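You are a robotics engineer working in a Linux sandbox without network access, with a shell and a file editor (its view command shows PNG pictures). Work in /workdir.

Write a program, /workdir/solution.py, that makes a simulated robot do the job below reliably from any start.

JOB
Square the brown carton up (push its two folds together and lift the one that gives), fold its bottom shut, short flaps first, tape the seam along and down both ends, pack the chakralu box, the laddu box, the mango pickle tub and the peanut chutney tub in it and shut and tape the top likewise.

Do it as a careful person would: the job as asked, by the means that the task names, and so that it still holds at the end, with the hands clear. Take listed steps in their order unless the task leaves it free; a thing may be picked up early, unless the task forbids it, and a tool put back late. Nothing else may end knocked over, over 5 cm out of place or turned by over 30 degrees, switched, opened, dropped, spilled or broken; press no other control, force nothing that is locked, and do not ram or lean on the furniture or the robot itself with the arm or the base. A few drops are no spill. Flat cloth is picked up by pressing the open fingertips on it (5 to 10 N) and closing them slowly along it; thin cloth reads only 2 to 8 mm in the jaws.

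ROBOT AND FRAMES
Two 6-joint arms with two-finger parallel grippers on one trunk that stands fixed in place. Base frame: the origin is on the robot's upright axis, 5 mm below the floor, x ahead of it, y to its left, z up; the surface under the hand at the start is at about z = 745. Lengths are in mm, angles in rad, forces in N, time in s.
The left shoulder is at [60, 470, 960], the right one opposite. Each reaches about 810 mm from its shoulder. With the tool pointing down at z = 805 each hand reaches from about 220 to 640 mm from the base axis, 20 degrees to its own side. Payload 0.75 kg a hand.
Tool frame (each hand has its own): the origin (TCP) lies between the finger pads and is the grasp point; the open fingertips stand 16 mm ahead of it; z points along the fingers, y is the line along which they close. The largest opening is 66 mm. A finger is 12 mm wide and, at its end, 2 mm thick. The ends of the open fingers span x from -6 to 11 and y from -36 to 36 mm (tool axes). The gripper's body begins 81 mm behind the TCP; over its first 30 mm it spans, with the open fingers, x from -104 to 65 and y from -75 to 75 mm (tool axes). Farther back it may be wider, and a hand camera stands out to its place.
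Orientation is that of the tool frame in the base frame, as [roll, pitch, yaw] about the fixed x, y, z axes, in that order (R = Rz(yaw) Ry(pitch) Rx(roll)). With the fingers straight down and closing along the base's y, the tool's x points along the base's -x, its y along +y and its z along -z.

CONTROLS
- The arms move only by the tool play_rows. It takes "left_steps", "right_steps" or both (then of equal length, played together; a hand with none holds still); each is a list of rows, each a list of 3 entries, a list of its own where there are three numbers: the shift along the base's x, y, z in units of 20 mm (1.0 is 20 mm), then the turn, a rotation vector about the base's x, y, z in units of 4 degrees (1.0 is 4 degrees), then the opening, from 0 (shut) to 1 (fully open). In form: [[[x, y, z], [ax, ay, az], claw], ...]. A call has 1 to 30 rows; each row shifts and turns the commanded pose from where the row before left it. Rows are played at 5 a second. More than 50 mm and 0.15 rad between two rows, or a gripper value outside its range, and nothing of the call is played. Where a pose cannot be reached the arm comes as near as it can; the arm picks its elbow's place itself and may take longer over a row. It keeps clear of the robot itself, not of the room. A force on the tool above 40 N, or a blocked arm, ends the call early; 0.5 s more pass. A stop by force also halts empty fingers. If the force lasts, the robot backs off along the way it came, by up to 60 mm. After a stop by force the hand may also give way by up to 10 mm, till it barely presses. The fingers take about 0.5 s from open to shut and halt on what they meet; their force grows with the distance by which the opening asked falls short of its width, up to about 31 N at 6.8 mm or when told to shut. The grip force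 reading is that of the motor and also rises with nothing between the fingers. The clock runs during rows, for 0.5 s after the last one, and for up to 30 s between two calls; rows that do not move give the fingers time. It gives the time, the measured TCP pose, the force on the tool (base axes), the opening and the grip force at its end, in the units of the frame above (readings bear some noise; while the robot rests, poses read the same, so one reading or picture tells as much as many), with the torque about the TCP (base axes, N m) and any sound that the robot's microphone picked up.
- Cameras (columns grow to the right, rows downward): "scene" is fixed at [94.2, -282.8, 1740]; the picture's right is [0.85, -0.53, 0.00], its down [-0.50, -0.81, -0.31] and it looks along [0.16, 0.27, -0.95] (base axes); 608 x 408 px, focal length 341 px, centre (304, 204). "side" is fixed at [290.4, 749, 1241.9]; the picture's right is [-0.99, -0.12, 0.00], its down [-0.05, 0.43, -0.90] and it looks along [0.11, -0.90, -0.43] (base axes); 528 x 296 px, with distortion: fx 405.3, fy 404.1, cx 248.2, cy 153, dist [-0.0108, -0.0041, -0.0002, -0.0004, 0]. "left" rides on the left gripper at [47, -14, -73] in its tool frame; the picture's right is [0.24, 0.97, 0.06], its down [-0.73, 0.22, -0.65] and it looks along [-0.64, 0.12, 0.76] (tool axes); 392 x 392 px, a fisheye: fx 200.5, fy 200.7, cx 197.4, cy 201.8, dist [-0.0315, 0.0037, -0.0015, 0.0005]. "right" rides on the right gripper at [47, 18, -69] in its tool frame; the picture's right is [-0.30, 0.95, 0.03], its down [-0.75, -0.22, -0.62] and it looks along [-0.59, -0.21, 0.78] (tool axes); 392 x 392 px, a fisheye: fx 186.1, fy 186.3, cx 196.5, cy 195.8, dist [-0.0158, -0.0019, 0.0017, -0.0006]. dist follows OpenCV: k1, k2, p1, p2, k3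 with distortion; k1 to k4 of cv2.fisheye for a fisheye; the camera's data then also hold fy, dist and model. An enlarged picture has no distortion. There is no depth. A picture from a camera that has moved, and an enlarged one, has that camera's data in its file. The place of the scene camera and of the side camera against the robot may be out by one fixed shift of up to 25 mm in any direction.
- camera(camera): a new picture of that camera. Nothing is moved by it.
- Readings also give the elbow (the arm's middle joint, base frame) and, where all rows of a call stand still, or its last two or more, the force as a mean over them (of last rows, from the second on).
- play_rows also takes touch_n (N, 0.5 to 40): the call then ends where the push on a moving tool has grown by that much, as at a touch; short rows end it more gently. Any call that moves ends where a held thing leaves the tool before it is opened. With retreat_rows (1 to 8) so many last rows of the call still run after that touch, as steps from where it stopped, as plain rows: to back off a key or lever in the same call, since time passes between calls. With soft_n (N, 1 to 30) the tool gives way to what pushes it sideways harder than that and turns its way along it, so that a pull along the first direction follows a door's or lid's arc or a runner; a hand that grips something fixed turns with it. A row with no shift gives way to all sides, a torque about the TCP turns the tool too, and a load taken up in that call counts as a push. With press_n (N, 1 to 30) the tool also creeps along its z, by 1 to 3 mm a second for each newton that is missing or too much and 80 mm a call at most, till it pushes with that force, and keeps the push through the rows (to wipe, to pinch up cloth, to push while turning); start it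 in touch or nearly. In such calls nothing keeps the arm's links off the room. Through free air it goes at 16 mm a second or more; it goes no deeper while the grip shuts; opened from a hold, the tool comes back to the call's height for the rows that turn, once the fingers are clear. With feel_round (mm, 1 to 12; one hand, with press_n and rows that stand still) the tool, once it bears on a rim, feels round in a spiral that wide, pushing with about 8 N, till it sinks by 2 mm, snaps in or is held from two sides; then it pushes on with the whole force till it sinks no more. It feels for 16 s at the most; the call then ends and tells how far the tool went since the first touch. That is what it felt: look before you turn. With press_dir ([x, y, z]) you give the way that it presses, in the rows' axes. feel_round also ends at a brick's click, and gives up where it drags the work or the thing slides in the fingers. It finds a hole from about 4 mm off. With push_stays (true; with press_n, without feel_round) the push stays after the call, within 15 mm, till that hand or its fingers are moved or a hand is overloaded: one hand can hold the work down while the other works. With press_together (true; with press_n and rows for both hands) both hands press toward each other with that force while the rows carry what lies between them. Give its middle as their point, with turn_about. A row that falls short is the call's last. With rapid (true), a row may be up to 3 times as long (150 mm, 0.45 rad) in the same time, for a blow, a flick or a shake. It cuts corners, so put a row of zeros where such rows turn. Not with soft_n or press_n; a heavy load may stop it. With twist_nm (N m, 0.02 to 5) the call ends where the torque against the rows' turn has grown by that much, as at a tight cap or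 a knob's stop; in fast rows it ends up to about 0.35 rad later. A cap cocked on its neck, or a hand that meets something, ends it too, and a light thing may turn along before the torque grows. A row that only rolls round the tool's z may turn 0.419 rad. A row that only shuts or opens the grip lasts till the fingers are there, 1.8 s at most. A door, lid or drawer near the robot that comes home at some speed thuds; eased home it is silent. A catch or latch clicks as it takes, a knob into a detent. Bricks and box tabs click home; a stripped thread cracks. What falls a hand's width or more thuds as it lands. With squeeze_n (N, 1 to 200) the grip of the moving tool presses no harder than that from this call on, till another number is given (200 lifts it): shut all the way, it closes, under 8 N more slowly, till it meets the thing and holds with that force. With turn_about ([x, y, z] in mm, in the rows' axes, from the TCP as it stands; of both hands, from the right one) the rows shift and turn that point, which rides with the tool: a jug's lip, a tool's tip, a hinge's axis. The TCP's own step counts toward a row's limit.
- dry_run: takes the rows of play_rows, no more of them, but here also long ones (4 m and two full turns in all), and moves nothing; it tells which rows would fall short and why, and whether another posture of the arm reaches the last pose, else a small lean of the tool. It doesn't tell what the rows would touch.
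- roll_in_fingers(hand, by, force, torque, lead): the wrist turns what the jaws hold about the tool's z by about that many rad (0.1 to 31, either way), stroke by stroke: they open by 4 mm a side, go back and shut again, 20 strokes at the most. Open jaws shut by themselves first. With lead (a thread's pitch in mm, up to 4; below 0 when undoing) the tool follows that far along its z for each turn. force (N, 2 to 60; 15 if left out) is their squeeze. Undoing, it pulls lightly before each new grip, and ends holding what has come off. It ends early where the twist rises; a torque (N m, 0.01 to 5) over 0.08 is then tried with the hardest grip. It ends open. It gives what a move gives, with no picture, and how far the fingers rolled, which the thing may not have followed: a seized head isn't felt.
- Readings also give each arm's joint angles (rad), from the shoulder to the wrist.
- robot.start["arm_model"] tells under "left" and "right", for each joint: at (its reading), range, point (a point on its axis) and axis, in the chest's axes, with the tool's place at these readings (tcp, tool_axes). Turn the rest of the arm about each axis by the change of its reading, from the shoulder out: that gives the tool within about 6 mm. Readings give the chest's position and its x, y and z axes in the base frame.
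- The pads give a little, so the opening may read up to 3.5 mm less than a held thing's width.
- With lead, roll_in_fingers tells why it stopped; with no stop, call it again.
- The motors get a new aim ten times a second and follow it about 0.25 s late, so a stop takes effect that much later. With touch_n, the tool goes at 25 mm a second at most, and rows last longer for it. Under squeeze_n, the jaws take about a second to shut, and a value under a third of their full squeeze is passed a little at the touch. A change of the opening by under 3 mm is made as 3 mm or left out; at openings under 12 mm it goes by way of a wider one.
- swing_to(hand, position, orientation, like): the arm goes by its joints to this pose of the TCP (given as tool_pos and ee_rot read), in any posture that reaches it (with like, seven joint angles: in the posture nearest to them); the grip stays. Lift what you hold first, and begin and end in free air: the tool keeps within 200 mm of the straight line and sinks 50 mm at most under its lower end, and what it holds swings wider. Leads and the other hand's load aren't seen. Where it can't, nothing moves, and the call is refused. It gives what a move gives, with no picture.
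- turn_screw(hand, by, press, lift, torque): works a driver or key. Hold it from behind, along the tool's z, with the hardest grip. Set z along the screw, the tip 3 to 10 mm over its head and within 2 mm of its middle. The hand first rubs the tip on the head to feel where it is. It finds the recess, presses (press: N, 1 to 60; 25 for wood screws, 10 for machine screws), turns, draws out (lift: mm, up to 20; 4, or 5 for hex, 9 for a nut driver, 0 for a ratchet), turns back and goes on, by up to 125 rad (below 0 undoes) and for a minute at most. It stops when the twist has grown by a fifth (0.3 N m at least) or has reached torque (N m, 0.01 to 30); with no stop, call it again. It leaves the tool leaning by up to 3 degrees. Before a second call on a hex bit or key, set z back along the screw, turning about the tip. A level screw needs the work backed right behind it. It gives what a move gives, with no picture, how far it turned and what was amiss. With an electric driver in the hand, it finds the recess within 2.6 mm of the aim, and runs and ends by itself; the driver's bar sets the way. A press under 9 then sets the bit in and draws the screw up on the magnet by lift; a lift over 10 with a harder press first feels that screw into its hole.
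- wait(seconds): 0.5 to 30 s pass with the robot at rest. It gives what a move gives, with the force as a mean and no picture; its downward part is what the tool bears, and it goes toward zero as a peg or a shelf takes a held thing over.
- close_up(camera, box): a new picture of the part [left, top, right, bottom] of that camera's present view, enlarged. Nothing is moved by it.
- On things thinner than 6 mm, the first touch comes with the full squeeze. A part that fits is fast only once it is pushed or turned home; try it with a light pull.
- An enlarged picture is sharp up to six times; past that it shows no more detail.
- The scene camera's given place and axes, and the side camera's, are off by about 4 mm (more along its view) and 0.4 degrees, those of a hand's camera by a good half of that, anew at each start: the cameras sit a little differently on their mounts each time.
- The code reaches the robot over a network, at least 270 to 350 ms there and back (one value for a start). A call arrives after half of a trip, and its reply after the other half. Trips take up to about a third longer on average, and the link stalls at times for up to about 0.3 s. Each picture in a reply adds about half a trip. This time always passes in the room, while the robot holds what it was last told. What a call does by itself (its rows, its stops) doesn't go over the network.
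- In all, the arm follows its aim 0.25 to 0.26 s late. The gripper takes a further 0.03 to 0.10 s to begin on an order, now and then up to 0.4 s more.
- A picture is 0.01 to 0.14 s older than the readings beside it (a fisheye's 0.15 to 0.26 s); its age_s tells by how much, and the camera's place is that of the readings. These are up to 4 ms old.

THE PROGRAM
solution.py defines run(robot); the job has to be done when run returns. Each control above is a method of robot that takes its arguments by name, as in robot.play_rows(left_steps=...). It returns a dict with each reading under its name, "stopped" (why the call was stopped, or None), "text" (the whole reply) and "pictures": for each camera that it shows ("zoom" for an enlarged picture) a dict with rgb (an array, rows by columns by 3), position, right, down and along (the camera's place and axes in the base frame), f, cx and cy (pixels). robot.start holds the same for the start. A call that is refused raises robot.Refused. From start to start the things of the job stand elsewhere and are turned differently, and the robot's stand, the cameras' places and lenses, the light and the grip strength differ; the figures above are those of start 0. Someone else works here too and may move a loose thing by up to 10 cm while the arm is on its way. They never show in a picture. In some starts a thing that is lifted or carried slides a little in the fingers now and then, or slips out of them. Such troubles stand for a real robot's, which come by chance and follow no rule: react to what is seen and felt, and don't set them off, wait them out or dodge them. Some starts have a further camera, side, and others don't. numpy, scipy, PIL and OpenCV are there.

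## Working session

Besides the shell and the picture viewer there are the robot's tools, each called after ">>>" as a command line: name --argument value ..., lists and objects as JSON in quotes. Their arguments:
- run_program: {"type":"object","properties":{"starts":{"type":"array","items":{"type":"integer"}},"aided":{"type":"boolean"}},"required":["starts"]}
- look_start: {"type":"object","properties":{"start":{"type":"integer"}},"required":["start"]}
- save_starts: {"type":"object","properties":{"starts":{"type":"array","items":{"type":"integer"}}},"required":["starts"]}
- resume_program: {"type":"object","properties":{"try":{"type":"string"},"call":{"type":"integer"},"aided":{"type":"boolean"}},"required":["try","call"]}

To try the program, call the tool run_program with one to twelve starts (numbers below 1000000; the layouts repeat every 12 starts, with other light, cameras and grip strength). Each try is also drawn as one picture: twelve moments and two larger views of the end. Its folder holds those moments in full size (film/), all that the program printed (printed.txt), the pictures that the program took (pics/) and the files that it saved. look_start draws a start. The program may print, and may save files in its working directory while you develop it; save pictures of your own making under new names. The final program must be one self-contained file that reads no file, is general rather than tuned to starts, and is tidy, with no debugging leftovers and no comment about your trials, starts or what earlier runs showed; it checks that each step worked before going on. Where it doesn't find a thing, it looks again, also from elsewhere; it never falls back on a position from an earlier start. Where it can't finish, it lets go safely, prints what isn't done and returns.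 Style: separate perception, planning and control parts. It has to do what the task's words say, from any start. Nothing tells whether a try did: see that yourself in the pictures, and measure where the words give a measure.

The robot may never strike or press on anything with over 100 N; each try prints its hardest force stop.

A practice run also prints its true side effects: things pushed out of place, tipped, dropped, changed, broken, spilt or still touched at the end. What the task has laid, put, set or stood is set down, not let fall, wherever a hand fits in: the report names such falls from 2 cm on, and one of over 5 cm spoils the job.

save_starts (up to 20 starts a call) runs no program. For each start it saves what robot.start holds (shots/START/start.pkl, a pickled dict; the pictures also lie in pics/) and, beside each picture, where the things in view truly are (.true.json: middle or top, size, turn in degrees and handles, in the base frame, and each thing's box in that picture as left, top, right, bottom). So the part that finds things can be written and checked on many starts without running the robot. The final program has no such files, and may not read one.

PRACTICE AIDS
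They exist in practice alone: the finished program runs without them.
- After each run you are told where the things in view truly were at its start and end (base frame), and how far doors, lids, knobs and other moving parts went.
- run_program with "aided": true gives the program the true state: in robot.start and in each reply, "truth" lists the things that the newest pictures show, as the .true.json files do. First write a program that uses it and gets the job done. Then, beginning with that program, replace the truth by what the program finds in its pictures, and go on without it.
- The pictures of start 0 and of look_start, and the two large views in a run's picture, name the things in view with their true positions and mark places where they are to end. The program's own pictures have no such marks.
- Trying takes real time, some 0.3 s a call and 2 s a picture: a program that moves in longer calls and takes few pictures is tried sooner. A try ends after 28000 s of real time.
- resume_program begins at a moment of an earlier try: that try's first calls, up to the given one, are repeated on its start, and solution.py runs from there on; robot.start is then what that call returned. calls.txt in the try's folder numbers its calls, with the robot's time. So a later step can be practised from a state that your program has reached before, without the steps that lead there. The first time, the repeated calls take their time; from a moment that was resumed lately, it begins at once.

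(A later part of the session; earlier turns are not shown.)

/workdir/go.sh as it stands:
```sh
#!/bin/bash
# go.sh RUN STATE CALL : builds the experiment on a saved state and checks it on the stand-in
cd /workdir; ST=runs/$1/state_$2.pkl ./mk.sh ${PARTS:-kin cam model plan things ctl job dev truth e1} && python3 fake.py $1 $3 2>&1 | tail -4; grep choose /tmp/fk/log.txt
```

```bash
cd /workdir && cat src/ctl.py src/job.py
```

```text
class Failed(Exception):
    pass


class Hand:
    """One arm: its calibration, the aim in true joint angles, and the pose that the robot was last given."""
    FRICTION = np.radians([0.17, 0.48, 0.42, 0.16, 0.29, 0.18])
    FRICTION_PER_NM = np.radians([0.0, 0.093, 0.0, 0.1, 0.0, 0.0])
    SAG_PER_NM = np.radians([0.0, 0.175, 0.125, 0.52, 0.25, 0.9])
    GIVE_PER_NM = np.radians([0.45, 0.55, 0.42, 1.7, 0.9, 3.0])

    def __init__(self, name, reply):
        self.name = name
        self.arm = Arm(name)
        self.offset = np.zeros(6)
        self.base = np.zeros(3)
        self.lens = np.zeros(6)
        self.load = np.zeros(3), 0.0
        self.cargo = np.zeros((0, 4))
        self.level = False
        self.read(reply)
        self.aim = self.joints.copy()
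        self.told = self.arm.fk(self.joints - 0.77 * self.SAG_PER_NM * self.arm.gravity(self.joints))
        self.grip = min(1.0, self.width / 66.0)
        self.slack = np.zeros(6)
        self.bias = np.zeros(6)

    def read(self, reply):
        self.joints = joints_of(reply, self.name)
        fine = self.arm.ik(*pose_of(reply, self.name), self.joints)
        if fine is not None and np.abs(fine - self.joints).max() < 0.01:
            self.joints = fine
        self.width = reply[self.name + '_gripper_width']
        self.force = np.array(reply.get(self.name + '_mean force', reply[self.name + '_ft_force']), float)

    def place(self, q):
        p, R = self.arm.fk(q)
        return p + self.base, R

    def solve(self, p, R, near=None):
        q = self.arm.ik(p - self.base, R, self.aim if near is None else near)
        return None if q is None or self.arm.margin(q - self.offset) < 0.03 else q

    @property
    def pose(self):
        return self.place(self.joints + self.offset)

    @property
    def goal(self):
        return self.place(self.aim)

    def command(self, q):
        self.slack = np.clip(self.slack + (q - self.aim) / math.radians(0.12), -1, 1)
        self.aim = q
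        own, carried = self.arm.gravity(q), self.arm.carrying(q, *self.load)
        friction = self.FRICTION + self.FRICTION_PER_NM * np.abs(own + carried)
        return self.arm.fk(q - self.offset + friction * self.slack - self.SAG_PER_NM * own - self.GIVE_PER_NM * carried - self.bias)


class Rig:
    def __init__(self, robot):
        self.robot = robot
        self.left, self.right = self.hands = [Hand(h, robot.start) for h in HANDS]
        self.room = Room(self.hands)

    def read(self, reply):
        self.last = reply
        for hand in self.hands:
            hand.read(reply)

    def wait(self, seconds=0.5):
        self.read(self.robot.wait(seconds=seconds))

    def play(self, paths, **options):
        """Plays lists of (true joint angles, grip), one list a hand. True if it ran to its end."""
        count = max(len(path) for path in paths.values())
        rows = {hand: [] for hand in paths}
        for i in range(count):
            steps = {}
            for hand, path in paths.items():
                q, hand.grip = path[min(i, len(path) - 1)]
                p, R = hand.command(q)
                steps[hand] = p - hand.told[0], rotvec(R @ hand.told[1].T)
                hand.told = p, R
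            parts = max(1, math.ceil(max(max(np.linalg.norm(d) / 48, np.linalg.norm(w) / 0.145) for d, w in steps.values())))
            for hand, (d, w) in steps.items():
                rows[hand] += [[(d / 20 / parts).tolist(), (np.degrees(w) / 4 / parts).tolist(), float(hand.grip)]] * parts
        total = len(next(iter(rows.values())))
        size = math.ceil(total / math.ceil(total / 30))
        for i in range(0, total, size):
            self.read(self.robot.play_rows(**{hand.name + '_steps': r[i:i + size] for hand, r in rows.items()}, **options))
            if self.last['stopped'] or 'out of reach' in self.last['text']:
                for hand in paths:
                    hand.told = pose_of(self.last, hand.name)
                    hand.aim = hand.joints + hand.offset
                return False
        return True

    def trace(self, ways, speed=120.0, turn=30.0, **options):
        """Moves the tools on straight lines through way points (place, axes[, grip]); the hands pass their points together."""
        paths = {hand: [] for hand in ways}
        state = {hand: (*hand.goal, hand.grip, hand.aim) for hand in ways}
        for i in range(max(len(w) for w in ways.values())):
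            ends = {hand: w[min(i, len(w) - 1)] for hand, w in ways.items()}
            n = max(max(np.linalg.norm(e[0] - state[h][0]) / speed, np.degrees(np.linalg.norm(rotvec(e[1] @ state[h][1].T))) / turn) for h, e in ends.items())
            n = max(1, math.ceil(5 * n - 0.01))
            for hand, end in ends.items():
                p, R, grip, q = state[hand]
                grip = end[2] if len(end) > 2 else grip
                w = rotvec(end[1] @ R.T)
                for k in range(1, n + 1):
                    q = hand.solve(p + (end[0] - p) * k / n, from_rotvec(w * k / n) @ R, q)
                    if q is None:
                        raise Failed('the %s hand cannot reach %s' % (hand.name, np.round(end[0])))
                    paths[hand].append((q, grip))
                state[hand] = end[0], end[1], grip, q
        return self.play(paths, **options)

    def move(self, goals, **options):
        return self.trace({hand: [g] for hand, g in goals.items()}, **options)

    def swing(self, goals, rate=6.0):
        """Moves by the joints to the given joint angles."""
        n = max(2, math.ceil(max(np.degrees(np.abs(q - hand.aim) * vec(1.8, 1.8, 1.4, 1, 1, 1)).max() for hand, q in goals.items()) / rate))
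        return self.play({hand: [(hand.aim + (q - hand.aim) * k / n, hand.grip) for k in range(1, n + 1)] for hand, q in goals.items()})

    def travel(self, hand, goal, rate=6.0):
        """Takes one arm to the given joint angles by a free way."""
        path, last = [], hand.aim
        for q in self.room.route(hand, goal):
            n = max(2, math.ceil(np.degrees(np.abs(q - last) * vec(1.8, 1.8, 1.4, 1, 1, 1)).max() / rate))
            path += [last + (q - last) * k / n for k in range(1, n + 1)]
            last = q
        while path:
            straight = [abs(q[4]) < 0.2 or q[2] < 0.4 for q in path]
            n = next((k for k, s in enumerate(straight) if s != straight[0]), len(path))
            if straight[0]:
                n = min(n + 1, len(path))
                done = self.leap(hand, path[n - 1])
            else:
                done = self.play({hand: [(q, hand.grip) for q in path[:n]]})
            if not done or np.abs(hand.joints + hand.offset - path[n - 1]).max() > 0.3:
                raise Failed('the %s arm was stopped on its way' % hand.name)
            path = path[n:]

    def leap(self, hand, q):
        """Passes a straight wrist or elbow, where rows would not tell the joints which way to go."""
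        p, R = hand.command(q)
        self.read(self.robot.swing_to(hand=hand.name, position=p.tolist(), orientation=Rotation.from_matrix(R).as_euler('xyz').tolist(), like=np.insert(q - hand.offset, 2, 0.0).tolist()))
        hand.told = p, R
        return not self.last['stopped']

    def begin(self, hand, build, options, **how):
        """Picks the best of the options, goes to the first of its poses and returns it."""
        option, path = self.room.choose(hand, build, options, **how)
        grip = build(*option)[0][2]
        if grip != hand.grip:
            self.jaws({hand: grip})
        self.travel(hand, path[0])
        return option

    def park(self, hand):
        self.travel(hand, np.radians([10, -25, 110, 0, 75, 0]))

    def arrive(self, goals, within=1.0, tries=3, **options):
        """In free air: moves to the goals, and makes the same move again, corrected, till the tools do get there."""
        start = {hand: hand.goal for hand in goals}
        self.move(goals, **options)
        for _ in range(tries - 1):
            off = [h for h in goals if np.linalg.norm(h.pose[0] - h.goal[0]) > within]
            if not off:
                return
            for hand in off:
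                hand.bias = hand.bias + np.clip(hand.joints + hand.offset - hand.aim, -0.03, 0.03)
            self.trace({hand: [start[hand], start[hand], goals[hand]] for hand in off}, **options)

    def jaws(self, grips, **options):
        return self.play({hand: [(hand.aim, g)] * 3 for hand, g in grips.items()}, **options)


DOWN = tool_axes((0, 0, -1), (0, 1, 0))
def sin(deg):
    return math.sin(math.radians(deg))


def cos(deg):
    return math.cos(math.radians(deg))


def options(*choices):
    """Every combination of the choices; a later value of a choice costs a little more."""
    return {tuple(v for _, v in picks): 0.7 * sum(k for k, _ in picks) for picks in itertools.product(*map(enumerate, choices))}


def beside_flap(hinge, angle, radius, off):
    """Distance from the carton's middle, and height, of a point that far up a flap and that far off its outer side."""
    return hinge[0] - radius * sin(angle) + off * cos(angle), hinge[1] + radius * cos(angle) + off * sin(angle)


END_HINGE, SIDE_HINGE = (LENGTH / 2 + CARD / 2, SHORT_HINGE), (WIDTH / 2 + CARD / 2, LONG_HINGE)
END, SIDE = LENGTH / 2 + CARD, WIDTH / 2 + CARD
X = vec(1, 0, 0)


class Job:
    def __init__(self, rig, eyes):
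        self.rig, self.eyes, self.room = rig, eyes, rig.room
        self.left, self.right = rig.hands

    def look(self, expect=None):
        self.carton = self.eyes.carton(expect or self.carton)
        self.room.things['carton'] = self.carton.solids()
        return self.carton

    def carry(self, place, yaw, rolls, spot):
        """Takes the carton between both hands' fingertips, rolls it about its length and sets it down at the place."""
        rig, start = self.rig, self.carton
        panels = carton_panels(start.skew, start.flaps)
        index, places, _ = edge_samples(panels[2], 25)
        rim = panels[0][index] + np.einsum('nij,nj->ni', panels[1][index], places)
        lying = rot(UP, -start.yaw) @ start.axes
        others = join(*[b for name, b in self.room.things.items() if name not in ('carton', 'table')])

        def way(roll, lift):
            frames = [start]
            for t in np.linspace(0, 1, 3 + abs(roll) // 10):
                axes = rot(UP, start.yaw + (yaw - start.yaw) * t * t) @ rot(X, roll * t) @ lying
                xy = start.origin[:2] + (place - start.origin[:2]) * min(1.0, 2 * t)
                frames.append(Frame((*xy, self.table + lift - (rim @ axes[2]).min()), axes))
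            return frames + [frames[-1].shifted(-lift * UP)]

        def clasp(hand, frame, gap, pair, down, away):
            side = -hand.arm.side
            closing = frame.axes @ vec(0, cos(pair), sin(pair))
            pointing = away * np.cross(UP, frame.axes[:, 0]) - down * UP
            across = np.cross(closing, frame.axes[:, 0])
            R = tool_axes(-side * frame.axes[:, 0] + across * np.clip(pointing @ across, -0.55, 0.55), closing)
            corner = vec(np.clip(-30 * side * R[:, 0] @ frame.axes[:, 0], -6, 6), 0, 16)
            return frame.point((side * (END + gap), *spot)) - R @ corner, R, 1.0

        for roll in rolls:
            frames = max((way(roll, lift) for lift in (20, 45, 70)), key=lambda fs: min(10, min(box_distance(f.point(rim), others).min() for f in fs[1:-1])))
            try:
                plans = {}
                for hand in rig.hands:
                    def build(*how):
                        return [clasp(hand, start, 22, *how)] + [clasp(hand, f, -10, *how) for f in frames] + [clasp(hand, frames[-1], 20, *how)]
                    plans[hand] = self.room.choose(hand, build, options((0, 180, 20, 200, -20, 160), (0.55, 0.3, 0.0), (0.4, 0.0, 0.7)))
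                break
            except Failed:
                if roll == rolls[-1]:
                    raise
        rig.jaws({h: clasp(h, start, 0, *how)[2] for h, (how, _) in plans.items()})
        for hand, (_, path) in plans.items():
            rig.travel(hand, path[0])
        rig.move({h: clasp(h, start, -10, *how) for h, (how, _) in plans.items()}, speed=30)
        rig.trace({h: [clasp(h, f, -10, *how) for f in frames[1:]] for h, (how, _) in plans.items()}, speed=50, turn=20)
        rig.move({h: clasp(h, frames[-1], 20, *how) for h, (how, _) in plans.items()}, speed=30)
        over = abs(roll) == 180
        self.look(Carton(frames[-1].origin, rot(UP, yaw), 90.0, start.flaps[::-1] if over else start.flaps))

    def fold_short_flaps(self):
        """Folds both short flaps right in and holds them there till they have lost their spring."""
        rig, top = self.rig, self.carton.upright()
        first = min(0.0, *self.carton.flaps[0, 1::2])

        def at(hand, angle, off, sign, sway):
            side, lean = -hand.arm.side, np.interp(angle, [-80, 0, 135], [60, 42, 20])
            u, z = beside_flap(END_HINGE, angle, np.interp(angle, [-80, 0, 135], [52, 38, 33]), 3.8 + off)
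            return top.tool((side * u, 0, z), (-side * sin(lean), sway, -cos(lean)), (sign, 0, 0))

        def fold(hand, *how):
            p, R, grip = at(hand, first, 8, *how)
            outside = p - hand.arm.side * top.axes[:, 0] * (8 - 35 * sin(first)), R, grip
            return [outside] + [at(hand, a, -4 * (a > 100), *how) for a in np.linspace(first, 135, 13)]

        how = {h: rig.begin(h, lambda *o: fold(h, *o), options((1, -1), (0, 0.15, -0.15, 0.3, -0.3))) for h in rig.hands}
        rig.trace({h: fold(h, *how[h])[1:] for h in how}, speed=30)
        rig.wait(25)
        self.look()
        rig.trace({h: [at(h, a, off, *how[h]) for a, off in ((120, 0), (105, 0), (90, 0), (60, 0), (60, 25))] for h in how}, speed=30)
        self.look()

    def fold_far_flap(self):
        """The right hand wedges the short flaps down and holds the carton by them; the left one folds the far flap."""
        rig, top = self.rig, self.carton.upright()

        def push(angle, off, sign, sway):
            v, z = beside_flap(SIDE_HINGE, angle, 62, 4.8 + off)
            return top.tool((-80, v, z), (0.8, np.interp(angle, [0, 60], [-0.25, 0]) + sway, -0.6), (0, sign, 0))

        def wedge(z, grip=0.78):
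            return top.tool((0, -27, z), (0, 0.1, -1), (1, 0, 0), grip)

        how = rig.begin(self.left, lambda *o: [push(0, 15, *o)] + [push(a, 0, *o) for a in range(0, 91, 15)], options((1, -1), (0, -0.15, -0.3)))
        rig.begin(self.right, lambda: [wedge(110), wedge(24)], {(): 0})
        rig.move({self.right: wedge(50)}, speed=50)
        rig.move({self.right: wedge(23)}, speed=15); show(rig, 'wedge', self.right); self.look()
        rig.trace({self.right: [wedge(22, 0.87), wedge(24, 1.0)]}, speed=3); show(rig, 'wedge', self.right); self.look()
        rig.trace({self.left: [push(a, 0, *how) for a in range(0, 91, 10)] + [push(90, -15, *how)]}, speed=12); show(rig); self.look()
        rig.jaws({self.right: 0.4})
        rig.move({self.right: wedge(150, 0.4)})
        rig.wait(15)
        rig.trace({self.left: [push(a, 0, *how) for a in (90, 75, 60, 45)] + [push(45, 20, *how)]}, speed=40)
        self.look()

    def fold_near_flap(self):
        """The left hand braces the far wall; the right one folds the near flap."""
        rig, top = self.rig, self.carton.upright()

        def push(angle, off, sign, u):
            v, z = beside_flap(SIDE_HINGE, angle, np.interp(angle, [20, 60], [28, 62]), 6.8 + off)
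            return top.tool((u, -v, z), (-0.05, 0.6, -0.8), (sign, 0, 0), 1.0)

        def brace(gap, sign, sway):
            return top.tool((-50, SIDE + 3 + gap, 43), (0.72, sway, -0.55), (0, sign, 0))

        how = rig.begin(self.right, lambda *o: [push(0, 15, *o)] + [push(a, 0, *o) for a in range(0, 91, 15)], options((1, -1), (-45,)))
        held = rig.begin(self.left, lambda *o: [brace(20, *o), brace(-1, *o)], options((1, -1), (-0.45, -0.35)))
        rig.move({self.left: brace(0, *held), self.right: push(0, 0, *how)}, speed=30)
        rig.trace({self.right: [push(a, 0, *how) for a in range(10, 31, 10)]}, speed=6); show(rig); self.look()
        rig.trace({self.right: [push(a, 0, *how) for a in range(40, 61, 10)]}, speed=6); show(rig); self.look()
        rig.trace({self.right: [push(a, 0, *how) for a in range(70, 91, 10)] + [push(90, -15, *how)]}, speed=6); show(rig); self.look()
        rig.wait(15)
        rig.trace({self.right: [push(a, 0, *how) for a in (90, 75, 60, 45)] + [push(45, 25, *how)], self.left: [brace(20, *held)]}, speed=30)
        self.look()

    def take_gun(self):
        """Grips the gun's handle from above and rolls the gun upright on the table before lifting it."""
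        rig, hand = self.rig, self.right
        gun = self.gun = self.eyes.gun()
        self.room.things['gun'] = gun.solids()
        grasp = gun.point(Gun.GRIP)
        cargo = Gun.balls()
        cargo[:, :3] = (cargo[:, :3] - Gun.GRIP) @ DOWN

        def build(sign, turn, ahead, across):
            poses = [(grasp + 60 * UP, gun.axes @ DOWN, 0.7), (grasp, gun.axes @ DOWN, 0.7)]
            for roll in range(10, 91, 10):
                t = roll / 90
                axes = gun.axes @ rot(UP, turn * t) @ rot((0, 1, 0), 20 * sin(roll)) @ rot(X, sign * roll)
                height = self.table - ((Gun.feet() - Gun.GRIP) @ axes[2]).min() + 3 * max(0, roll - 70)
                poses.append((vec(grasp[0] + ahead * t, grasp[1] + across * t, height), axes @ DOWN, 0.0))
            return poses

        def judge(path):
            bare = self.room.clearance(hand, path, ('gun',)).min() + 8
            hand.cargo = cargo
            laden = self.room.clearance(hand, path, ('gun', 'table')).min()
            hand.cargo = cargo[:0]
            return min(bare, laden)

        how = rig.begin(hand, build, options((1, -1), (0, 30, -30), (0, -60, 60, -120), (0, -60, 60)), judge=judge)
        self.gun_way = poses = build(*how)
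        rig.move({hand: poses[1]}, speed=60)
        rig.jaws({hand: 0.0}); show(rig, 'shut', hand)
        hand.load = (Gun.MASS - Gun.GRIP) @ DOWN, 0.6 * Gun.WEIGHT
        rig.trace({hand: poses[2:]}, speed=60, turn=20)
        hand.load, hand.cargo, hand.level = (hand.load[0], Gun.WEIGHT), cargo, True
        del self.room.things['gun']
        self.gun_lifted = hand.aim

    def lay_gun_down(self):
        rig, hand, poses = self.rig, self.right, self.gun_way
        rig.travel(hand, self.gun_lifted)
        hand.load, hand.cargo, hand.level = (hand.load[0], 0.6 * Gun.WEIGHT), hand.cargo[:0], False
        rig.trace({hand: [(p, R) for p, R, _ in poses[:0:-1]]}, speed=60, turn=20)
        hand.load = np.zeros(3), 0.0
        rig.jaws({hand: 0.7})
        rig.move({hand: poses[0]}, speed=60)
        self.gun = self.eyes.gun()
        self.room.things['gun'] = self.gun.solids()

    def tape(self):
        rig, top, L, R = self.rig, self.carton.upright(), self.left, self.right

        def roller(u, z, pitch):
            axes = top.axes @ rot((0, 1, 0), pitch) @ rot(X, 90)
            return top.point((u, 0, z)) + axes @ (Gun.GRIP - Gun.ROLLER), axes @ DOWN, 0.0

        def hold(z, grip, sign):
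            return top.tool((-75, 0, z), (0.85, -0.3, -0.43), (0.33 * sign, 0.94 * sign, 0), grip)

        def pin(z, sign):
            return top.tool((-70, 52, z), (0.45, -0.55, -0.7), (0.77 * sign, 0.63 * sign, 0))

        def go(u, z, p, speed=15):
            rig.move({R: roller(u, z, p)}, speed=speed, turn=12)
            q, A = R.pose; log((u, z, round(p)), top.local(q + A @ DOWN.T @ (Gun.ROLLER - Gun.GRIP)), top.axes.T @ R.force)

        rig.begin(R, lambda: [roller(150, -10, 85), roller(95, -10, 85), roller(95, 60, 85), roller(40, 42, 80), roller(-125, 42, 48), roller(-150, 5, 48)], {(): 0})
        sign, = rig.begin(L, lambda s: [hold(115, 0.8, s), hold(25, 0.5, s), hold(80, 0.5, s), pin(75, s), pin(30, s)], options((1, -1)))
        self.look(); tshow(rig.robot, 'red tape gun'); mark(self, 'gun')
        rig.trace({L: [hold(80, 0.8, sign), hold(60, 0.6, sign), hold(25, 0.5, sign)]}, speed=30); self.look()
        go(95, -10, 85)
        for z in (10, 30, 50): go(95, z, 85)
        go(95, 60, 83); go(80, 50, 80)
        for u in (60, 40): go(u, 42, 80)
        self.look()
        rig.move({L: hold(80, 0.5, sign)}, speed=30); rig.move({L: pin(75, sign)}); rig.move({L: pin(30, sign)}, speed=30); show(rig, '', L)
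        self.look(); mark(self, 'pin')
        for u in range(20, -101, -20): go(u, 42, np.interp(u, [-100, 40], [48, 80]))
        self.look()
        for u, z in ((-115, 42), (-122, 40), (-116, 33), (-104, 25), (-102, 15), (-102, 5)): go(u, z, 48)
        self.look()
        go(-130, 5, 48); go(-150, 15, 48); go(-150, 100, 55, 40)
        rig.move({L: pin(100, sign)}); self.eyes.carton(self.carton, 'side'); self.look()
```

```bash
cd /workdir && cat src/dev.py src/truth.py src/e1.py src/e_chain.py fake.py tl.py
```

```text
import pickle as _pickle, sys as _sys, time as _time, traceback as _tb
np.set_printoptions(precision=1, suppress=True, linewidth=200)
_LOG = open('log.txt', 'w')
def log(*a):
    print(*a, file=_LOG); _LOG.flush()
class Spy:
    """development wrapper: records every call and reply"""
    def __init__(self, robot, n=0):
        self._r = robot; self.start = robot.start; self.Refused = robot.Refused; self.n = n
        self.f = open('calls.pkl', 'wb'); self.T = {}; self.seen(robot.start); self.dump('start', {}, robot.start)
    def seen(self, r):
        self.fresh = set()
        for t in r.get('truth', []) or []:
            k = t['name'].replace('brown carton ', ''); self.T[k] = t; self.fresh.add(k)
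    def dump(self, name, kw, r):
        d = {k: v for k, v in r.items() if k != 'pictures'}
        d['pictures'] = {c: {a: b for a, b in p.items() if a != 'rgb'} for c, p in r.get('pictures', {}).items()}
        _pickle.dump((self.n, name, kw, d), self.f); self.f.flush()
    def __getattr__(self, name):
        fn = getattr(self._r, name)
        def call(**kw):
            self.n += 1
            try:
                r = fn(**kw)
            except self.Refused as e:
                log('#%d REFUSED' % self.n, name, e); raise
            self.seen(r); self.dump(name, kw, r)
            extra = [l for l in r['text'].split('\n') if not l.startswith(('left_', 'right_', 'chest', 't:', 'taken')) and 'joints allow' not in l and 'of its own' not in l]
            if extra: log('#%d' % self.n, name, ' | '.join(extra))
            return r
        return call
def zoom(robot, cam, p, half):
    c = robot.cams.get(cam) if cam in ('scene', 'side') else None
    if c is None:
        c = robot.camera(camera=cam)['pictures'][cam]
        c = {k: v for k, v in c.items() if k != 'rgb'} | {'shape': c['rgb'].shape}
        if cam in ('scene', 'side'): robot.cams[cam] = c
    v = View(c); u = v.project(p); r = half * v.f[0] / np.linalg.norm(p - v.origin); H, W = c['shape'][:2]
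    box = [int(max(0, u[0] - r)), int(max(0, u[1] - r)), int(min(W, u[0] + r)), int(min(H, u[1] + r))]
    try:
        return View(robot.close_up(camera=cam, box=box)['pictures']['zoom'])
    except robot.Refused:
        return None
def tshow(robot, *names):
    for n in names:
        t = robot.T.get(n)
        if t: log('   ', n, '' if n in robot.fresh else '(old)', *[f'{k} {v}' for k, v in t.items() if k in ('centre', 'yaw', 'tilt', 'handles', 'now')])
def cshow(robot):
    T = robot.T; t = T.get('brown carton', {})
    g = lambda n: ('%d' % T[n]['now'] + ('' if n in robot.fresh else '?')) if n in T else '-'
    log('    carton', '' if 'brown carton' in robot.fresh else '(old)', t.get('centre'), t.get('yaw'), t.get('tilt'), 'walls', g('left wall'), g('back wall'),
        *[e + ' ' + ' '.join(g(f'{s} {e} flap') for s in ('front', 'right', 'back', 'left')) for e in ('bottom', 'top')])
def show(rig, tag='', *hands):
    for h in hands or rig.hands:
        p, R = h.pose; pc, Rc = h.goal
        log('#%d' % rig.robot.n, tag, h.name[0], p, 'err', p - pc, np.degrees(rotvec(R @ Rc.T)), 'F', h.force, 'w', h.width)
CAL = {11: dict(table=741.8, left=([0, -.1, .3, .1, -1.2, -3.6], [-4, -1.1, .2]), right=([.1, -.6, 0, .7, -.9, 1.4], [-1.6, -2.5, -2.7]))}
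STATE = None
def boot(robot, start=11):
    robot = Spy(robot); robot.cams = {}; rig = Rig(robot); job = Job(rig, Eyes(rig))
    if STATE:
        import base64
        s = _pickle.loads(base64.b64decode(STATE))
        for h in rig.hands: h.__dict__.update(s[h.name])
        robot.n = s['n']; robot.cams = s['cams']; robot.T = s['T'] | robot.T
        for k, (cls, d) in s.get('job', {}).items():
            if cls: o = object.__new__(globals()[cls]); o.__dict__.update(d); d = o
            setattr(job, k, d)
    else:
        for h in rig.hands:
            h.offset = np.radians(CAL[start][h.name][0]); h.base = np.array(CAL[start][h.name][1]); h.aim = h.joints + h.offset
        for c, p in robot.start['pictures'].items():
            if c in ('scene', 'side'): robot.cams[c] = {k: v for k, v in p.items() if k != 'rgb'} | {'shape': p['rgb'].shape}
    job.table = CAL[start]['table']; furnish(rig, job.table)
    if STATE and 'things' in s: rig.room.things = s['things']
    return robot, rig, job
def furnish(rig, table):
    T = rig.robot.T; W = rig.room.things
    W['table'] = box((600, 0, table - 50), np.eye(3), (500, 900, 50))
    for n in ('chakralu box', 'laddu box', 'mango pickle tub', 'peanut chutney tub'):
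        if n in T: W[n] = box(T[n]['centre'], rot(UP, T[n]['yaw']), np.array(T[n]['size']) / 2)
    t = T['red tape gun']; W['gun'] = Gun(t['centre'], rot(UP, t['yaw'])).solids()
    t = T.get('carton leaflet', dict(centre=[776, 136, 874], yaw=-88))
    W['leaflet'] = box(t['centre'], rot(UP, t['yaw']) @ rot((1, 0, 0), 54), (210, 165, 5))
def mark(job, name):
    rig = job.rig
    s = {h.name: {k: v for k, v in h.__dict__.items() if k != 'arm'} for h in rig.hands}
    s.update(n=rig.robot.n, cams=rig.robot.cams, T=rig.robot.T, things=rig.room.things)
    s['job'] = {k: (type(v).__name__, v.__dict__) if isinstance(v, Frame) else (None, v) for k, v in job.__dict__.items() if k not in ('rig', 'eyes', 'room', 'left', 'right')}
    _pickle.dump(s, open('state_%s.pkl' % name, 'wb')); log('== mark', name, 'call', rig.robot.n)
class Eyes:
    """aided stand-in"""
    def __init__(self, rig):
        self.rig = rig; self.robot = rig.robot
    def carton(self, expect, cam='scene'):
        zoom(self.robot, cam, expect.origin + 30 * UP, 200)
        T = self.robot.T; P = []; Q = []
        S = ('front', 'right', 'back', 'left')
        fl = np.array([[T.get(f'{s} {e} flap', {}).get('now', 0) for s in S] for e in ('bottom', 'top')], float)
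        skew = T['left wall']['now'] if 'left wall' in self.robot.fresh else T['right wall']['now']
        a = carton_panels(skew, fl)[0]
        for k, n in enumerate(['brown carton', 'right wall', 'back wall', 'left wall'] + [f'{s} {e} flap' for e in ('bottom', 'top') for s in S]):
            if n in self.robot.fresh: P.append(a[k]); Q.append(T[n]['centre'])
        P = np.array(P); Q = np.array(Q, float)
        F = Rotation.align_vectors(Q - Q.mean(0), P - P.mean(0))[0].as_matrix(); c = Q.mean(0) - F @ P.mean(0)
        if F[:, 2] @ expect.axes[:, 2] < 0:
            F = F @ rot((1, 0, 0), 180); skew = 180 - skew; fl = fl[::-1][:, [2, 1, 0, 3]]
        out = Carton(c, F, skew, fl)
        log('#%d carton' % self.robot.n, c, 'az %.1f' % out.yaw, 'up', np.round(F[2], 2).tolist(), 'skew %.0f' % skew, np.round(fl).astype(int).tolist(), 'n', len(P))
        return out
    def gun(self):
        zoom(self.robot, 'scene', np.array(self.robot.T['red tape gun']['centre']), 200)
        t = self.robot.T['red tape gun']; log('   gun', t['centre'], t['yaw'], t.get('tilt'))
        return Gun(t['centre'], rot(UP, t['yaw']))
    def good(self, name):
        zoom(self.robot, 'scene', np.array(self.robot.T[name]['centre']), 100)
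        t = self.robot.T[name]; log('  ', name, t['centre'], t['yaw'], t['size'], t.get('tilt'), '' if name in self.robot.fresh else 'old')
        return Good(t['centre'], t['yaw'], t['size'], 'tub' in name)
def run(robot):
    global log
    robot, rig, job = boot(robot); L, Rt = rig.hands
    f = job.look(Carton((459, -5, 820), rot(UP, -79) @ rot(X, 90)))
    def clasp(hand, frame, gap, lean):
        side = -hand.arm.side
        R = frame.axes @ tool_axes((-side * cos(lean), 0, -sin(lean)), (0, 1, 0))
        corner = vec(np.clip(-60 * side * R[:, 0] @ frame.axes[:, 0], -6, 8), 0, 16)
        return frame.point((side * (END + gap), 28, 0)) - R @ corner, R, 1.0
    real = log; log = lambda *a: None
    for h in rig.hands: rig.begin(h, lambda: [clasp(h, f, 20, 0), clasp(h, f, -12, 0), clasp(h, Frame(f.point((20, 90, 40)), f.axes @ rot(X, -50)), -12, 0)], {(): 0})
    rig.move({h: clasp(h, f, -11, 0) for h in rig.hands}, speed=30)
    def step(d, roll, leans, gap=-11, say=True):
        g = Frame(f.point(d), f.axes @ rot(X, roll))
        rig.move({h: clasp(h, g, gap, l) for h, l in zip(rig.hands, leans)}, speed=40, turn=15)
        if not say: return
        c = job.look(g)
        real(roll, leans, gap, 'skew %.0f' % c.skew, *[g.axes.T @ (h.pose[0] + h.pose[1] @ vec(0, 0, 16) - c.point((-h.arm.side * 110, 0, 0))) for h in rig.hands], (g.axes.T @ Rt.force).round())
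        if abs(c.skew - 90) > 10: raise Failed
    try:
        step((0, 20, 0), 0, (0, 0))
        for leans in ((0, 0), (12, 12), (20, 20), (-20, 25), (25, 0), (30, 0)):
            step((20, 90, 40), -50, leans, say=False); step((20, 90, 40), -35, leans, -17, say=False); step((0, 40, 0), 0, leans)
    except Failed:
        pass
def run(robot):
    robot, rig, job = boot(robot)
    job.look(Carton((459, -5, 820), rot(UP, -79) @ rot(X, 90)))
    job.carry(vec(410, -50), -60, (-90,), (28, 0)); mark(job, 'stand')
    if abs(job.carton.yaw + 60) > 8: return
    job.fold_short_flaps(); mark(job, 'short')
    job.fold_far_flap(); mark(job, 'far')
    job.fold_near_flap(); mark(job, 'tent')
# kinematics-only stand-in for the robot: python3 fake.py RUN CALL  (catches reach errors and typos before a real try)
import sys, os, pickle, numpy as np
from tl import calls
run, call = sys.argv[1], int(sys.argv[2])
C = [c for c in calls('runs/' + run) if c[0] <= call]
last = [c[3] for c in C if 'left_tool_pos' in c[3]][-1]
truth = {}
for c in C:
    for t in c[3].get('truth') or []: truth[t['name']] = t
os.makedirs('/tmp/fk', exist_ok=True); os.chdir('/tmp/fk')
G = {}; exec(compile(open('/workdir/solution.py').read(), 'solution.py', 'exec'), G)
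Rot = G['Rotation']
class Fake:
    class Refused(Exception): pass
    def __init__(s):
        s.r = dict(last, stopped=None, text='', truth=list(truth.values())); s.start = dict(s.r)
        s.start['pictures'] = {k: dict(p, rgb=np.zeros((400, 600, 3), np.uint8)) for k, p in last.get('pictures', {}).items()}
        s.h = {h: G['Hand'](h, s.r) for h in G['HANDS']}
        s.told = {h: s.h[h].told for h in s.h}
        if G.get('STATE'):
            import base64; st = pickle.loads(base64.b64decode(G['STATE'])); s.told = {h: st[h]['told'] for h in s.h}
    def put(s, h, near=None):
        H = s.h[h]; q = H.arm.ik(*s.told[h], G['joints_of'](s.r, h) if near is None else near)
        if q is None or H.arm.margin(q) < 0: print('OUT OF REACH', h, s.told[h][0]); return
        q = q + H.SAG_PER_NM * H.arm.gravity(q); p, R = H.arm.fk(q)
        s.r.update({h + '_tool_pos': p, h + '_ee_rot': Rot.from_matrix(R).as_euler('xyz'), h + '_joint angles': np.insert(q, 2, 0)})
    def play_rows(s, **kw):
        for h in s.h:
            for d, w, g in kw.get(h + '_steps', []):
                p, R = s.told[h]; s.told[h] = p + np.array(d) * 20, Rot.from_rotvec(np.radians(w) * 4).as_matrix() @ R
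                s.put(h); s.r[h + '_gripper_width'] = 66 * g
        return dict(s.r)
    def swing_to(s, hand, position, orientation, like):
        s.told[hand] = np.array(position), Rot.from_euler('xyz', orientation).as_matrix(); s.put(hand, np.delete(like, 2)); return dict(s.r)
    def wait(s, **kw): return dict(s.r)
    def camera(s, camera, **kw):
        p = dict(rgb=np.zeros((400, 400, 3), np.uint8), position=[0, 0, 2000], right=[1, 0, 0], down=[0, -1, 0], along=[0, 0, -1], f=300, cx=200, cy=200)
        return dict(text='', pictures={camera: p, 'zoom': p}, truth=s.r['truth'])
    close_up = camera
G['Eyes'].carton = lambda self, e, *a: e
import time; t0=time.time()
G['run'](Fake()); print('%.1f s' % (time.time()-t0)); print('fake ok')
import sys, json, pickle, glob, os
for _f in ('kin','cam'): exec(open(f'/workdir/src/{_f}.py').read())
from PIL import Image
np.set_printoptions(precision=1,suppress=True,linewidth=200)
def loadpic(f):
    d=json.load(open(f[:-4]+'.json')); d['rgb']=np.array(Image.open(f).convert('RGB')); return View(d)
def calls(run):
    out=[]
    with open(run+'/calls.pkl','rb') as f:
        while True:
            try: out.append(pickle.load(f))
            except EOFError: break
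    return out
def ortho(v,o,ex,ey,xr,yr,s=4,grid=10):
    xs=np.arange(xr[0],xr[1],1/s); ys=np.arange(yr[1],yr[0],-1/s)
    P=o+xs[None,:,None]*ex+ys[:,None,None]*ey
    uv=v.project(P).astype(np.float32)-0.5
    im=cv2.remap(v.rgb,uv[...,0],uv[...,1],cv2.INTER_CUBIC)
    im=np.clip(im*1.6,0,255).astype(np.uint8)
    if grid:
        for x in range(int(np.ceil(xr[0]/grid))*grid,xr[1],grid):
            for y in range(int(np.ceil(yr[0]/grid))*grid,yr[1],grid):
                cv2.circle(im,(int((x-xr[0])*s),int((yr[1]-y)*s)),2 if x%50==0 and y%50==0 else 0,(0,255,255),-1)
            if x%50==0: cv2.putText(im,str(x),(int((x-xr[0])*s),12),0,0.4,(255,255,0))
        for y in range(int(np.ceil(yr[0]/50))*50,yr[1],50): cv2.putText(im,str(y),(0,int((yr[1]-y)*s)),0,0.4,(255,255,0))
    return im
def save(im,f='v/m.png'): Image.fromarray(im).save('/workdir/'+f)
def lastrun(k=1): return sorted(glob.glob('/workdir/runs/*'),key=lambda p:int(os.path.basename(p).split('_')[0]))[-k]
def truths(i):
    T={}
    for f in glob.glob(f'/workdir/shots/{i}/pics/*.true.json'):
        for t in json.load(open(f))['things']: T[t['name'].replace('brown carton ','')]=t
    return T
```

```bash
cd /workdir && cat src/e_sq.py src/e_out.py src/e_t1.py src/e_shift.py; cat cal1.py cal2.py
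```

```text
def run(robot):
    robot, rig = boot(robot); L, Rt = rig.hands
    F = rot(UP, -79.4); o = vec(446, 51, 741.8); u, v = F[:, 0], F[:, 1]
    dz = {-1: 0.35, 1: 2.96}
    def tip(pu, pz, side, lean=30):
        d = -side * u * math.sin(math.radians(lean)) - UP * math.cos(math.radians(lean))
        R = tool_axes(d, -u)
        return o + u * pu - 15 * v + UP * (pz + dz[side]) - d * 16, R, 0.0
    def where(tag):
        log(tag, *[x for h, s in ((L, -1), (Rt, 1)) for x in (F.T @ (h.pose[0] + 16 * h.pose[1][:, 2] - o) - UP * dz[s], h.force)])
    def look(tag):
        where(tag); zoom(robot, 'side', o + u * 50 + 70 * UP, 170); cshow(robot)
    rig.move({L: tip(-128, 80, -1), Rt: tip(274, 80, 1)})
    zl, zr = 2, 7.5
    rig.move({L: tip(-128, zl, -1), Rt: tip(274, zr, 1)}, speed=60)
    rig.arrive({L: tip(-116, zl, -1), Rt: tip(265, zr, 1)}, speed=20, within=0.5); where('level')
    rig.move({L: tip(-108, zl, -1), Rt: tip(255, zr, 1)}, speed=20); where('touch')
    rig.move({L: tip(-95, zl, -1), Rt: tip(232, zr + 12, 1)}, speed=20); where('squeezed')
    def arc(t, down=0):
        s = np.interp(t, [5, 20, 50, 80], [28, 16, 6, 0]); a = math.radians(t)
        return tip(shift(t) + 110 + 150 * math.cos(a) + 1.5 - s, 150 * math.sin(a) + 3 - down, 1)
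    shift = lambda t: np.interp(t, [30, 80], [0, 60])
    def stop(t):
        return tip(shift(t) - 111 + np.interp(t, [5, 20, 50, 80], [16, 8, 2, 0]), zl, -1, np.interp(t, [30, 80], [30, 37]))
    ts = np.arange(10, 86, 5)
    rig.trace({Rt: [arc(a) for a in ts], L: [stop(a) for a in ts]}, speed=40); look('arc 85')
    rig.move({Rt: arc(85, 18)}, speed=40); where('pressed')
    rig.trace({L: [tip(-90, 30, -1), tip(-220, 120, -1)]}); look('left off')
    mark(rig, 'sq')
    rig.trace({Rt: [arc(a, np.interp(a, [95, 115], [18, 6])) for a in range(90, 126, 5)]}, speed=40); look('125')
    rig.trace({Rt: [arc(a, -6) for a in (125, 120, 115, 110, 105, 100)] + [arc(100, -30)]}, speed=30); look('off')
    rig.wait(10); look('later')
    mark(rig, 'open')
def run(robot):
    robot, rig = boot(robot); L, Rt = rig.hands
    def look(cam='side'):
        zoom(robot, cam, vec(425, -70, 920), 190); return true_carton(rig)
    c, F = look('scene'); F = rot(UP, math.degrees(math.atan2(F[1, 0], F[0, 0]))); at, gun = helpers(c, F)
    S = {L: -1, Rt: 1}
    def short(side, a, gap=0, r=58):
        t = math.radians(a); g = -(1.8 + 2 + gap + np.interp(a, [-50, 0], [0, 20]))
        lean = math.radians(np.interp(a, [-90, 0], [10, 30]))
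        return at((side * (111.8 - r * math.sin(t) + g * math.cos(t)), 0, 46.5 + r * math.cos(t) + g * math.sin(t)), (-side * math.sin(lean), 0, -math.cos(lean)), (0, 1, 0), 0.5)
    rig.jaws({L: 0.5, Rt: 0.5})
    for h in S:
        rig.begin(h, [short(S[h], 0, 12, 90), short(S[h], 0, 12)] + [short(S[h], a) for a in range(0, -106, -15)])
    rig.trace({h: [short(S[h], 0, 12)] + [short(S[h], a) for a in range(0, -46, -15)] for h in S}, speed=40); show(rig); look('scene')
    rig.trace({h: [short(S[h], a) for a in range(-60, -106, -15)] for h in S}, speed=40); show(rig); look('scene')
    rig.wait(10); show(rig)
    rig.trace({h: [short(S[h], a) for a in range(-90, 1, 15)] + [short(S[h], 0, 12), short(S[h], 0, 12, 90)] for h in S}, speed=40); look('scene')
    rig.wait(10); look('scene')
    mark(rig, 'out')
def run(robot):
    robot, rig = boot(robot); L, Rt = rig.hands
    def look(cam='side'):
        zoom(robot, cam, vec(440, -20, 880), 190); return true_carton(rig)
    c, F = look('scene')
    def hold(c, F, side, gap):
        R = tool_axes(-side * F[:, 0], F @ vec(0, 1, -1))
        if R[:, 0] @ F[:, 1] > 0: R = R @ rot(UP, 180)
        return c + F @ vec(side * (113.6 + 16 + gap), 40, 12), R, 1.0
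    S = {L: -1, Rt: 1}
    c1 = vec(425, -70, rig.table + 126.5); F1 = rot(UP, -67)
    Fm = rot(F[:, 0], -90) @ F
    way = [(c + UP * 25, F)] + [(c * vec(1, 1, 0) + UP * (rig.table + 20 + 79 * math.cos(math.radians(a)) + 126.5 * math.sin(math.radians(a))), rot(F[:, 0], -a) @ F) for a in range(10, 91, 10)]
    w = rotvec(F1 @ Fm.T); cm = way[-1][0]
    way += [(cm + (c1 + UP * 20 - cm) * t, from_rotvec(w * t) @ Fm) for t in (0.2, 0.4, 0.6, 0.8, 1)] + [(c1, F1)]
    rig.jaws({L: 1, Rt: 1})
    for h in S:
        rig.begin(h, [hold(c, F, S[h], 25)] + [hold(a, b, S[h], -8) for a, b in way] + [hold(c1, F1, S[h], 20)])
    rig.move({h: hold(c, F, S[h], 4) for h in S}, speed=40); show(rig, 'near')
    rig.move({h: hold(c, F, S[h], -8) for h in S}, speed=30); show(rig, 'held'); look()
    rig.trace({h: [hold(a, b, S[h], -8) for a, b in way[:5]] for h in S}, speed=80); look()
    rig.trace({h: [hold(a, b, S[h], -8) for a, b in way[5:]] for h in S}, speed=80); show(rig, 'set'); look()
    rig.move({h: hold(c1, F1, S[h], 20) for h in S}, speed=40); look('scene')
    mark(rig, 'stand')
def run(robot):
    robot, rig = boot(robot); L, Rt = rig.hands
    def look(cam='side'):
        zoom(robot, cam, vec(445, -70, 920), 170); return true_carton(rig)
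    c, F = look('scene'); F = rot(UP, math.degrees(math.atan2(F[1, 0], F[0, 0]))); at, gun = helpers(c, F)
    S = {L: -1, Rt: 1}
    def side(c, F, s, gap):
        return helpers(c, F)[0]((s * (113.6 + 4 + gap), 0, 10), (-s * 0.64, 0, -0.77), (0, 1, 0), 1.0)
    c1, F1 = vec(420, -65, c[2]), rot(UP, -68)
    for h in S: rig.begin(h, [side(c, F, S[h], 20), side(c, F, S[h], -5), side(c1, F1, S[h], -5), side(c1, F1, S[h], 20)]); rig.jaws({h: 1})
    rig.move({h: side(c, F, S[h], -5) for h in S}, speed=30)
    rig.move({h: side(c1, F1, S[h], -5) for h in S}, speed=30)
    rig.move({h: side(c1, F1, S[h], 20) for h in S}, speed=30)
    c, F = look('scene'); F = rot(UP, math.degrees(math.atan2(F[1, 0], F[0, 0]))); at, gun = helpers(c, F)
    mark(rig, 'tent')
from tl import *
exec(open('src/model.py').read())
from scipy.optimize import least_squares
def flat_truth(T):
    B=carton_panels(2,np.zeros((2,4)))
    names=['brown carton','right wall','back wall','left wall']+[f'{s} {e} flap' for e in('bottom','top') for s in('front','right','back','left')]
    A=[(B[0][i],T[n]['centre']) for i,n in enumerate(names) if n in T]
    a,b=map(np.array,zip(*A))
    F=lambda x: rot(UP,x[3])@np.column_stack([(1,0,0),(0,0,1),(0,-1,0)])
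    r=least_squares(lambda x:(a@F(x).T+x[:3]-b).ravel(),[400,0,750,-90])
    return r.x[:3],F(r.x),np.abs(r.fun).max()
def sil(v,W,S):
    idx,pl,dr=S
    P=W[0][idx]+np.einsum('nij,nj->ni',W[1][idx],pl); D=np.einsum('nij,nj->ni',W[1][idx],dr)
    ray=P-v.origin; n=np.cross(ray,D); n/=np.linalg.norm(n,axis=1,keepdims=True)
    n*=np.sign(((P-W[0][idx])*n).sum(1))[:,None]
    ok=np.ones(len(P),bool)
    for e in (0.1,3,8):
        ok&=np.isinf(first_hit(v.origin,ray+n*e,W)[0])
    return P[ok],D[ok],n[ok]
def search(v,img,lum,P,D,n,R):
    u=v.project(P); t=v.project(P+D)-u; t/=np.linalg.norm(t,axis=1,keepdims=True); m=np.column_stack([-t[:,1],t[:,0]])
    m*=np.sign(((v.project(P+n)-u)*m).sum(1))[:,None]
    s=np.arange(-R-3,R+3.1,0.5)
    uv=u[:,None]+m[:,None]*s[None,:,None]
    pr=sum(sample(img,uv+t[:,None]*k) for k in(-1,0,1))/3; L=sample(lum,uv)
    g=pr[:,:-6]-pr[:,6:]; sc=s[3:-3]
    g[:,:3]=0; g[:,-3:]=0
    j=g.argmax(1).clip(3,len(sc)-4); r=np.arange(len(P))
    w=np.stack([g[r,j+k] for k in range(-3,4)],1); w=np.maximum(w-0.5*g[r,j][:,None],0)
    off=sc[j]+0.5*(w*np.arange(-3,4)).sum(1)/(w.sum(1)+1e-9)
    ok=(g[r,j]>0.25*np.percentile(g[r,j],80))&(L[r,np.minimum(j+9,len(s)-1)]>0.33*L[r,np.maximum(j-3,0)])
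    e=u+m*off[:,None]
    if v.model=='fisheye': ok&=np.linalg.norm(e-v.c,axis=1)<v.f[0]*1.0
    H,Wd=img.shape; ok&=(e>4).all(1)&(e[:,0]<Wd-4)&(e[:,1]<H-4)
    return P[ok],e[ok],m[ok]
def fitview(v,W,S):
    f=v.rgb.astype(np.float32); img=f[...,0]-f[...,2]; lum=f.sum(2)
    o0,A0=v.origin.copy(),v.axes.copy(); x=np.zeros(6)
    def setx(x): v.origin=o0+x[:3]; v.axes=from_rotvec(np.radians(x[3:]))@A0
    for R in (30,20,10,5,3,3):
        P,e,m=search(v,img,lum,*sil(v,W,S),R)
        def res(x):
            setx(x); return np.r_[((v.project(P)-e)*m).sum(1)/(R/8),x[:3]/30,x[3:]/10]
        r=least_squares(res,x,loss='cauchy'); x=r.x; setx(x)
    rr=((v.project(P)-e)*m).sum(1)
    k=np.abs(rr)<1.2
    return x,(P[k],e[k],m[k]),rr,(o0,A0)
if __name__=='__main__':
  out={}
  for run in sys.argv[1:]:
    C=calls(run); T={}
    for c in C:
        for t in c[3].get('truth',[]): T[t['name'].replace('brown carton ','')]=t
    p,R,e=flat_truth(T); print(run,p,e)
    B=carton_panels(2,np.zeros((2,4))); W=(B[0]@R.T+p,R@B[1],B[2]); S=edge_samples(B[2],6)
    for h in HANDS:
        fs=sorted(glob.glob(f'{run}/pics/*_{h}.png'))[1:]
        rs=[C[i-1][3] for i,c in enumerate(C) if c[1]=='camera' and c[2]['camera']==h]
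        D=[]
        for f,r in zip(fs,rs):
            v=loadpic(f); x,obs,rr,(o0,A0)=fitview(v,W,S); tp,tR=pose_of(r,h)
            dR=from_rotvec(np.radians(x[3:])); dt=v.origin+dR@(tp-o0)-tp
            D.append(dict(q=joints_of(r,h),x=x,dt=dt,obs=obs,v=v,o0=o0,A0=A0,tp=tp,tR=tR,F=r[h+'_mean force'],M=r[h+'_moment'])); v.rgb=None
            if run==sys.argv[1]: print(h[0],np.degrees(joints_of(r,h)).round(),'tcp',dt,'rot',x[3:],len(obs[0]),len(rr),np.median(np.abs(rr)).round(2))
        out[run,h]=D
  pickle.dump(out,open('cal.pkl','wb'))
from tl import *
from scipy.optimize import least_squares
out=pickle.load(open('cal.pkl','rb'))
def grav(A,q):
    p,R,pts,ax=A.chain(q)
    m=[(0.8,(pts[1]+pts[2]*2)/3,2),(0.7,(pts[2]+pts[3])/2,3),(0.9,pts[3]+R[:,2]*90-R[:,0]*12,6)]
    t=np.zeros(6)
    for mass,c,n in m: t[:n]+=(np.cross(c-pts,[0,0,-9.81e-3*mass])*ax).sum(1)[:n]
    return t
for (run,h),D in out.items():
    A=Arm(h); print(run,h)
    for name,use in (('off+cam',range(12)),('+sag',range(18)),('+base',range(21)),('+sag+backlash',list(range(18))+list(range(21,27))),('all',range(27))):
        use=list(use)
        def res(y,show=False):
            x=np.zeros(27); x[use]=y; rs=[]
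            for d in D:
                g=grav(A,d['q'])
                p0,R0=A.fk(d['q']); p,R=A.fk(d['q']+np.radians(x[:6]+x[12:18]*g+x[21:27]*np.tanh(g/0.05))); p=p+x[18:21]
                dR=R@R0.T; tp=d['tp']+p-p0; tR=dR@d['tR']
                Rc=tR@from_rotvec(np.radians(x[9:12]))@d['tR'].T
                rs.append(np.r_[tp+tR@x[6:9]-(d['tp']+d['dt']),3*np.degrees(rotvec(Rc@from_rotvec(np.radians(d['x'][3:])).T))])
            if show: return np.array(rs),x
            return np.r_[np.ravel(rs),x[9:12]/0.3,x/20]
        r=least_squares(res,np.zeros(len(use)),loss='soft_l1'); rs,x=res(r.x,True)
        print('  ',name.ljust(14),'res',(1.48*np.median(np.abs(rs),0)),'off',x[:6],'cam',x[6:12],'sag',x[13:18],'base',x[18:21],'bl',x[22:])
```

View /workdir/start0/pics/000_scene.png

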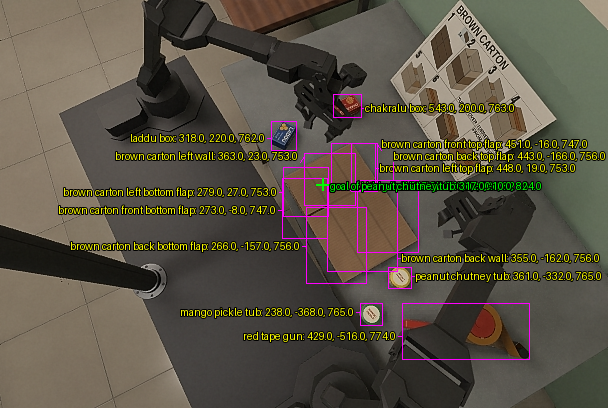

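```bash
cd /workdir && sed -i 's/np.clip(pointing @ across, -0.55, 0.55)/np.clip(pointing @ across, -0.3, 0.3)/; s/(0.55, 0.3, 0.0), (0.4, 0.0, 0.7)))/(0.2, 0.3, 0.0), (0.2, 0.0, 0.3)))/' src/job.py && cp src/e_chain.py src/e1.py && ./go.sh 020_start11 open 20
```

```text
1.4 s
fake ok
choose left (0, 0.2, 0.2) gap 24 ease 0.35 [ 25.  43. 121. -44. -79. -79.] [ 45.  30. 133. -17. -62.   5.]
choose right (160, 0.3, 0.2) gap 10 ease 0.02 [ 16.  48.  98. -76. -74. -37.] [  14.   68.   44. -108. -104.   84.]
choose left (1, 0) gap 16 ease 0.35 [  53.    5.  112.   14.   21. -108.] [ 55.  26.  85.   2.  49. -97.]
choose right (1, 0) gap 16 ease 0.27 [  20.   36.   64. -139.  -89.  -14.] [  33.   36.   68. -159.  -76.   -2.]
choose left (1, -0.15) gap 15 ease 0.35 [ 30.  22.  90.  63.  51. -76.] [ 46.  17. 109.  81.  20. -89.]
choose right () gap 30 ease 0.30 [  52.   30.   59.   -2.   86. -158.] [  52.   32.   72.   -2.   71. -157.]
choose right (1, -45) gap 16 ease 0.35 [  68.    6.  109.  -33.   37. -121.] [  61.   20.   94.  -28.   35. -131.]
choose left (1, -0.45) gap 14 ease 0.35 [ 30.  36.  82.  68.  53. -83.] [ 32.  34.  85.  69.  51. -84.]
```

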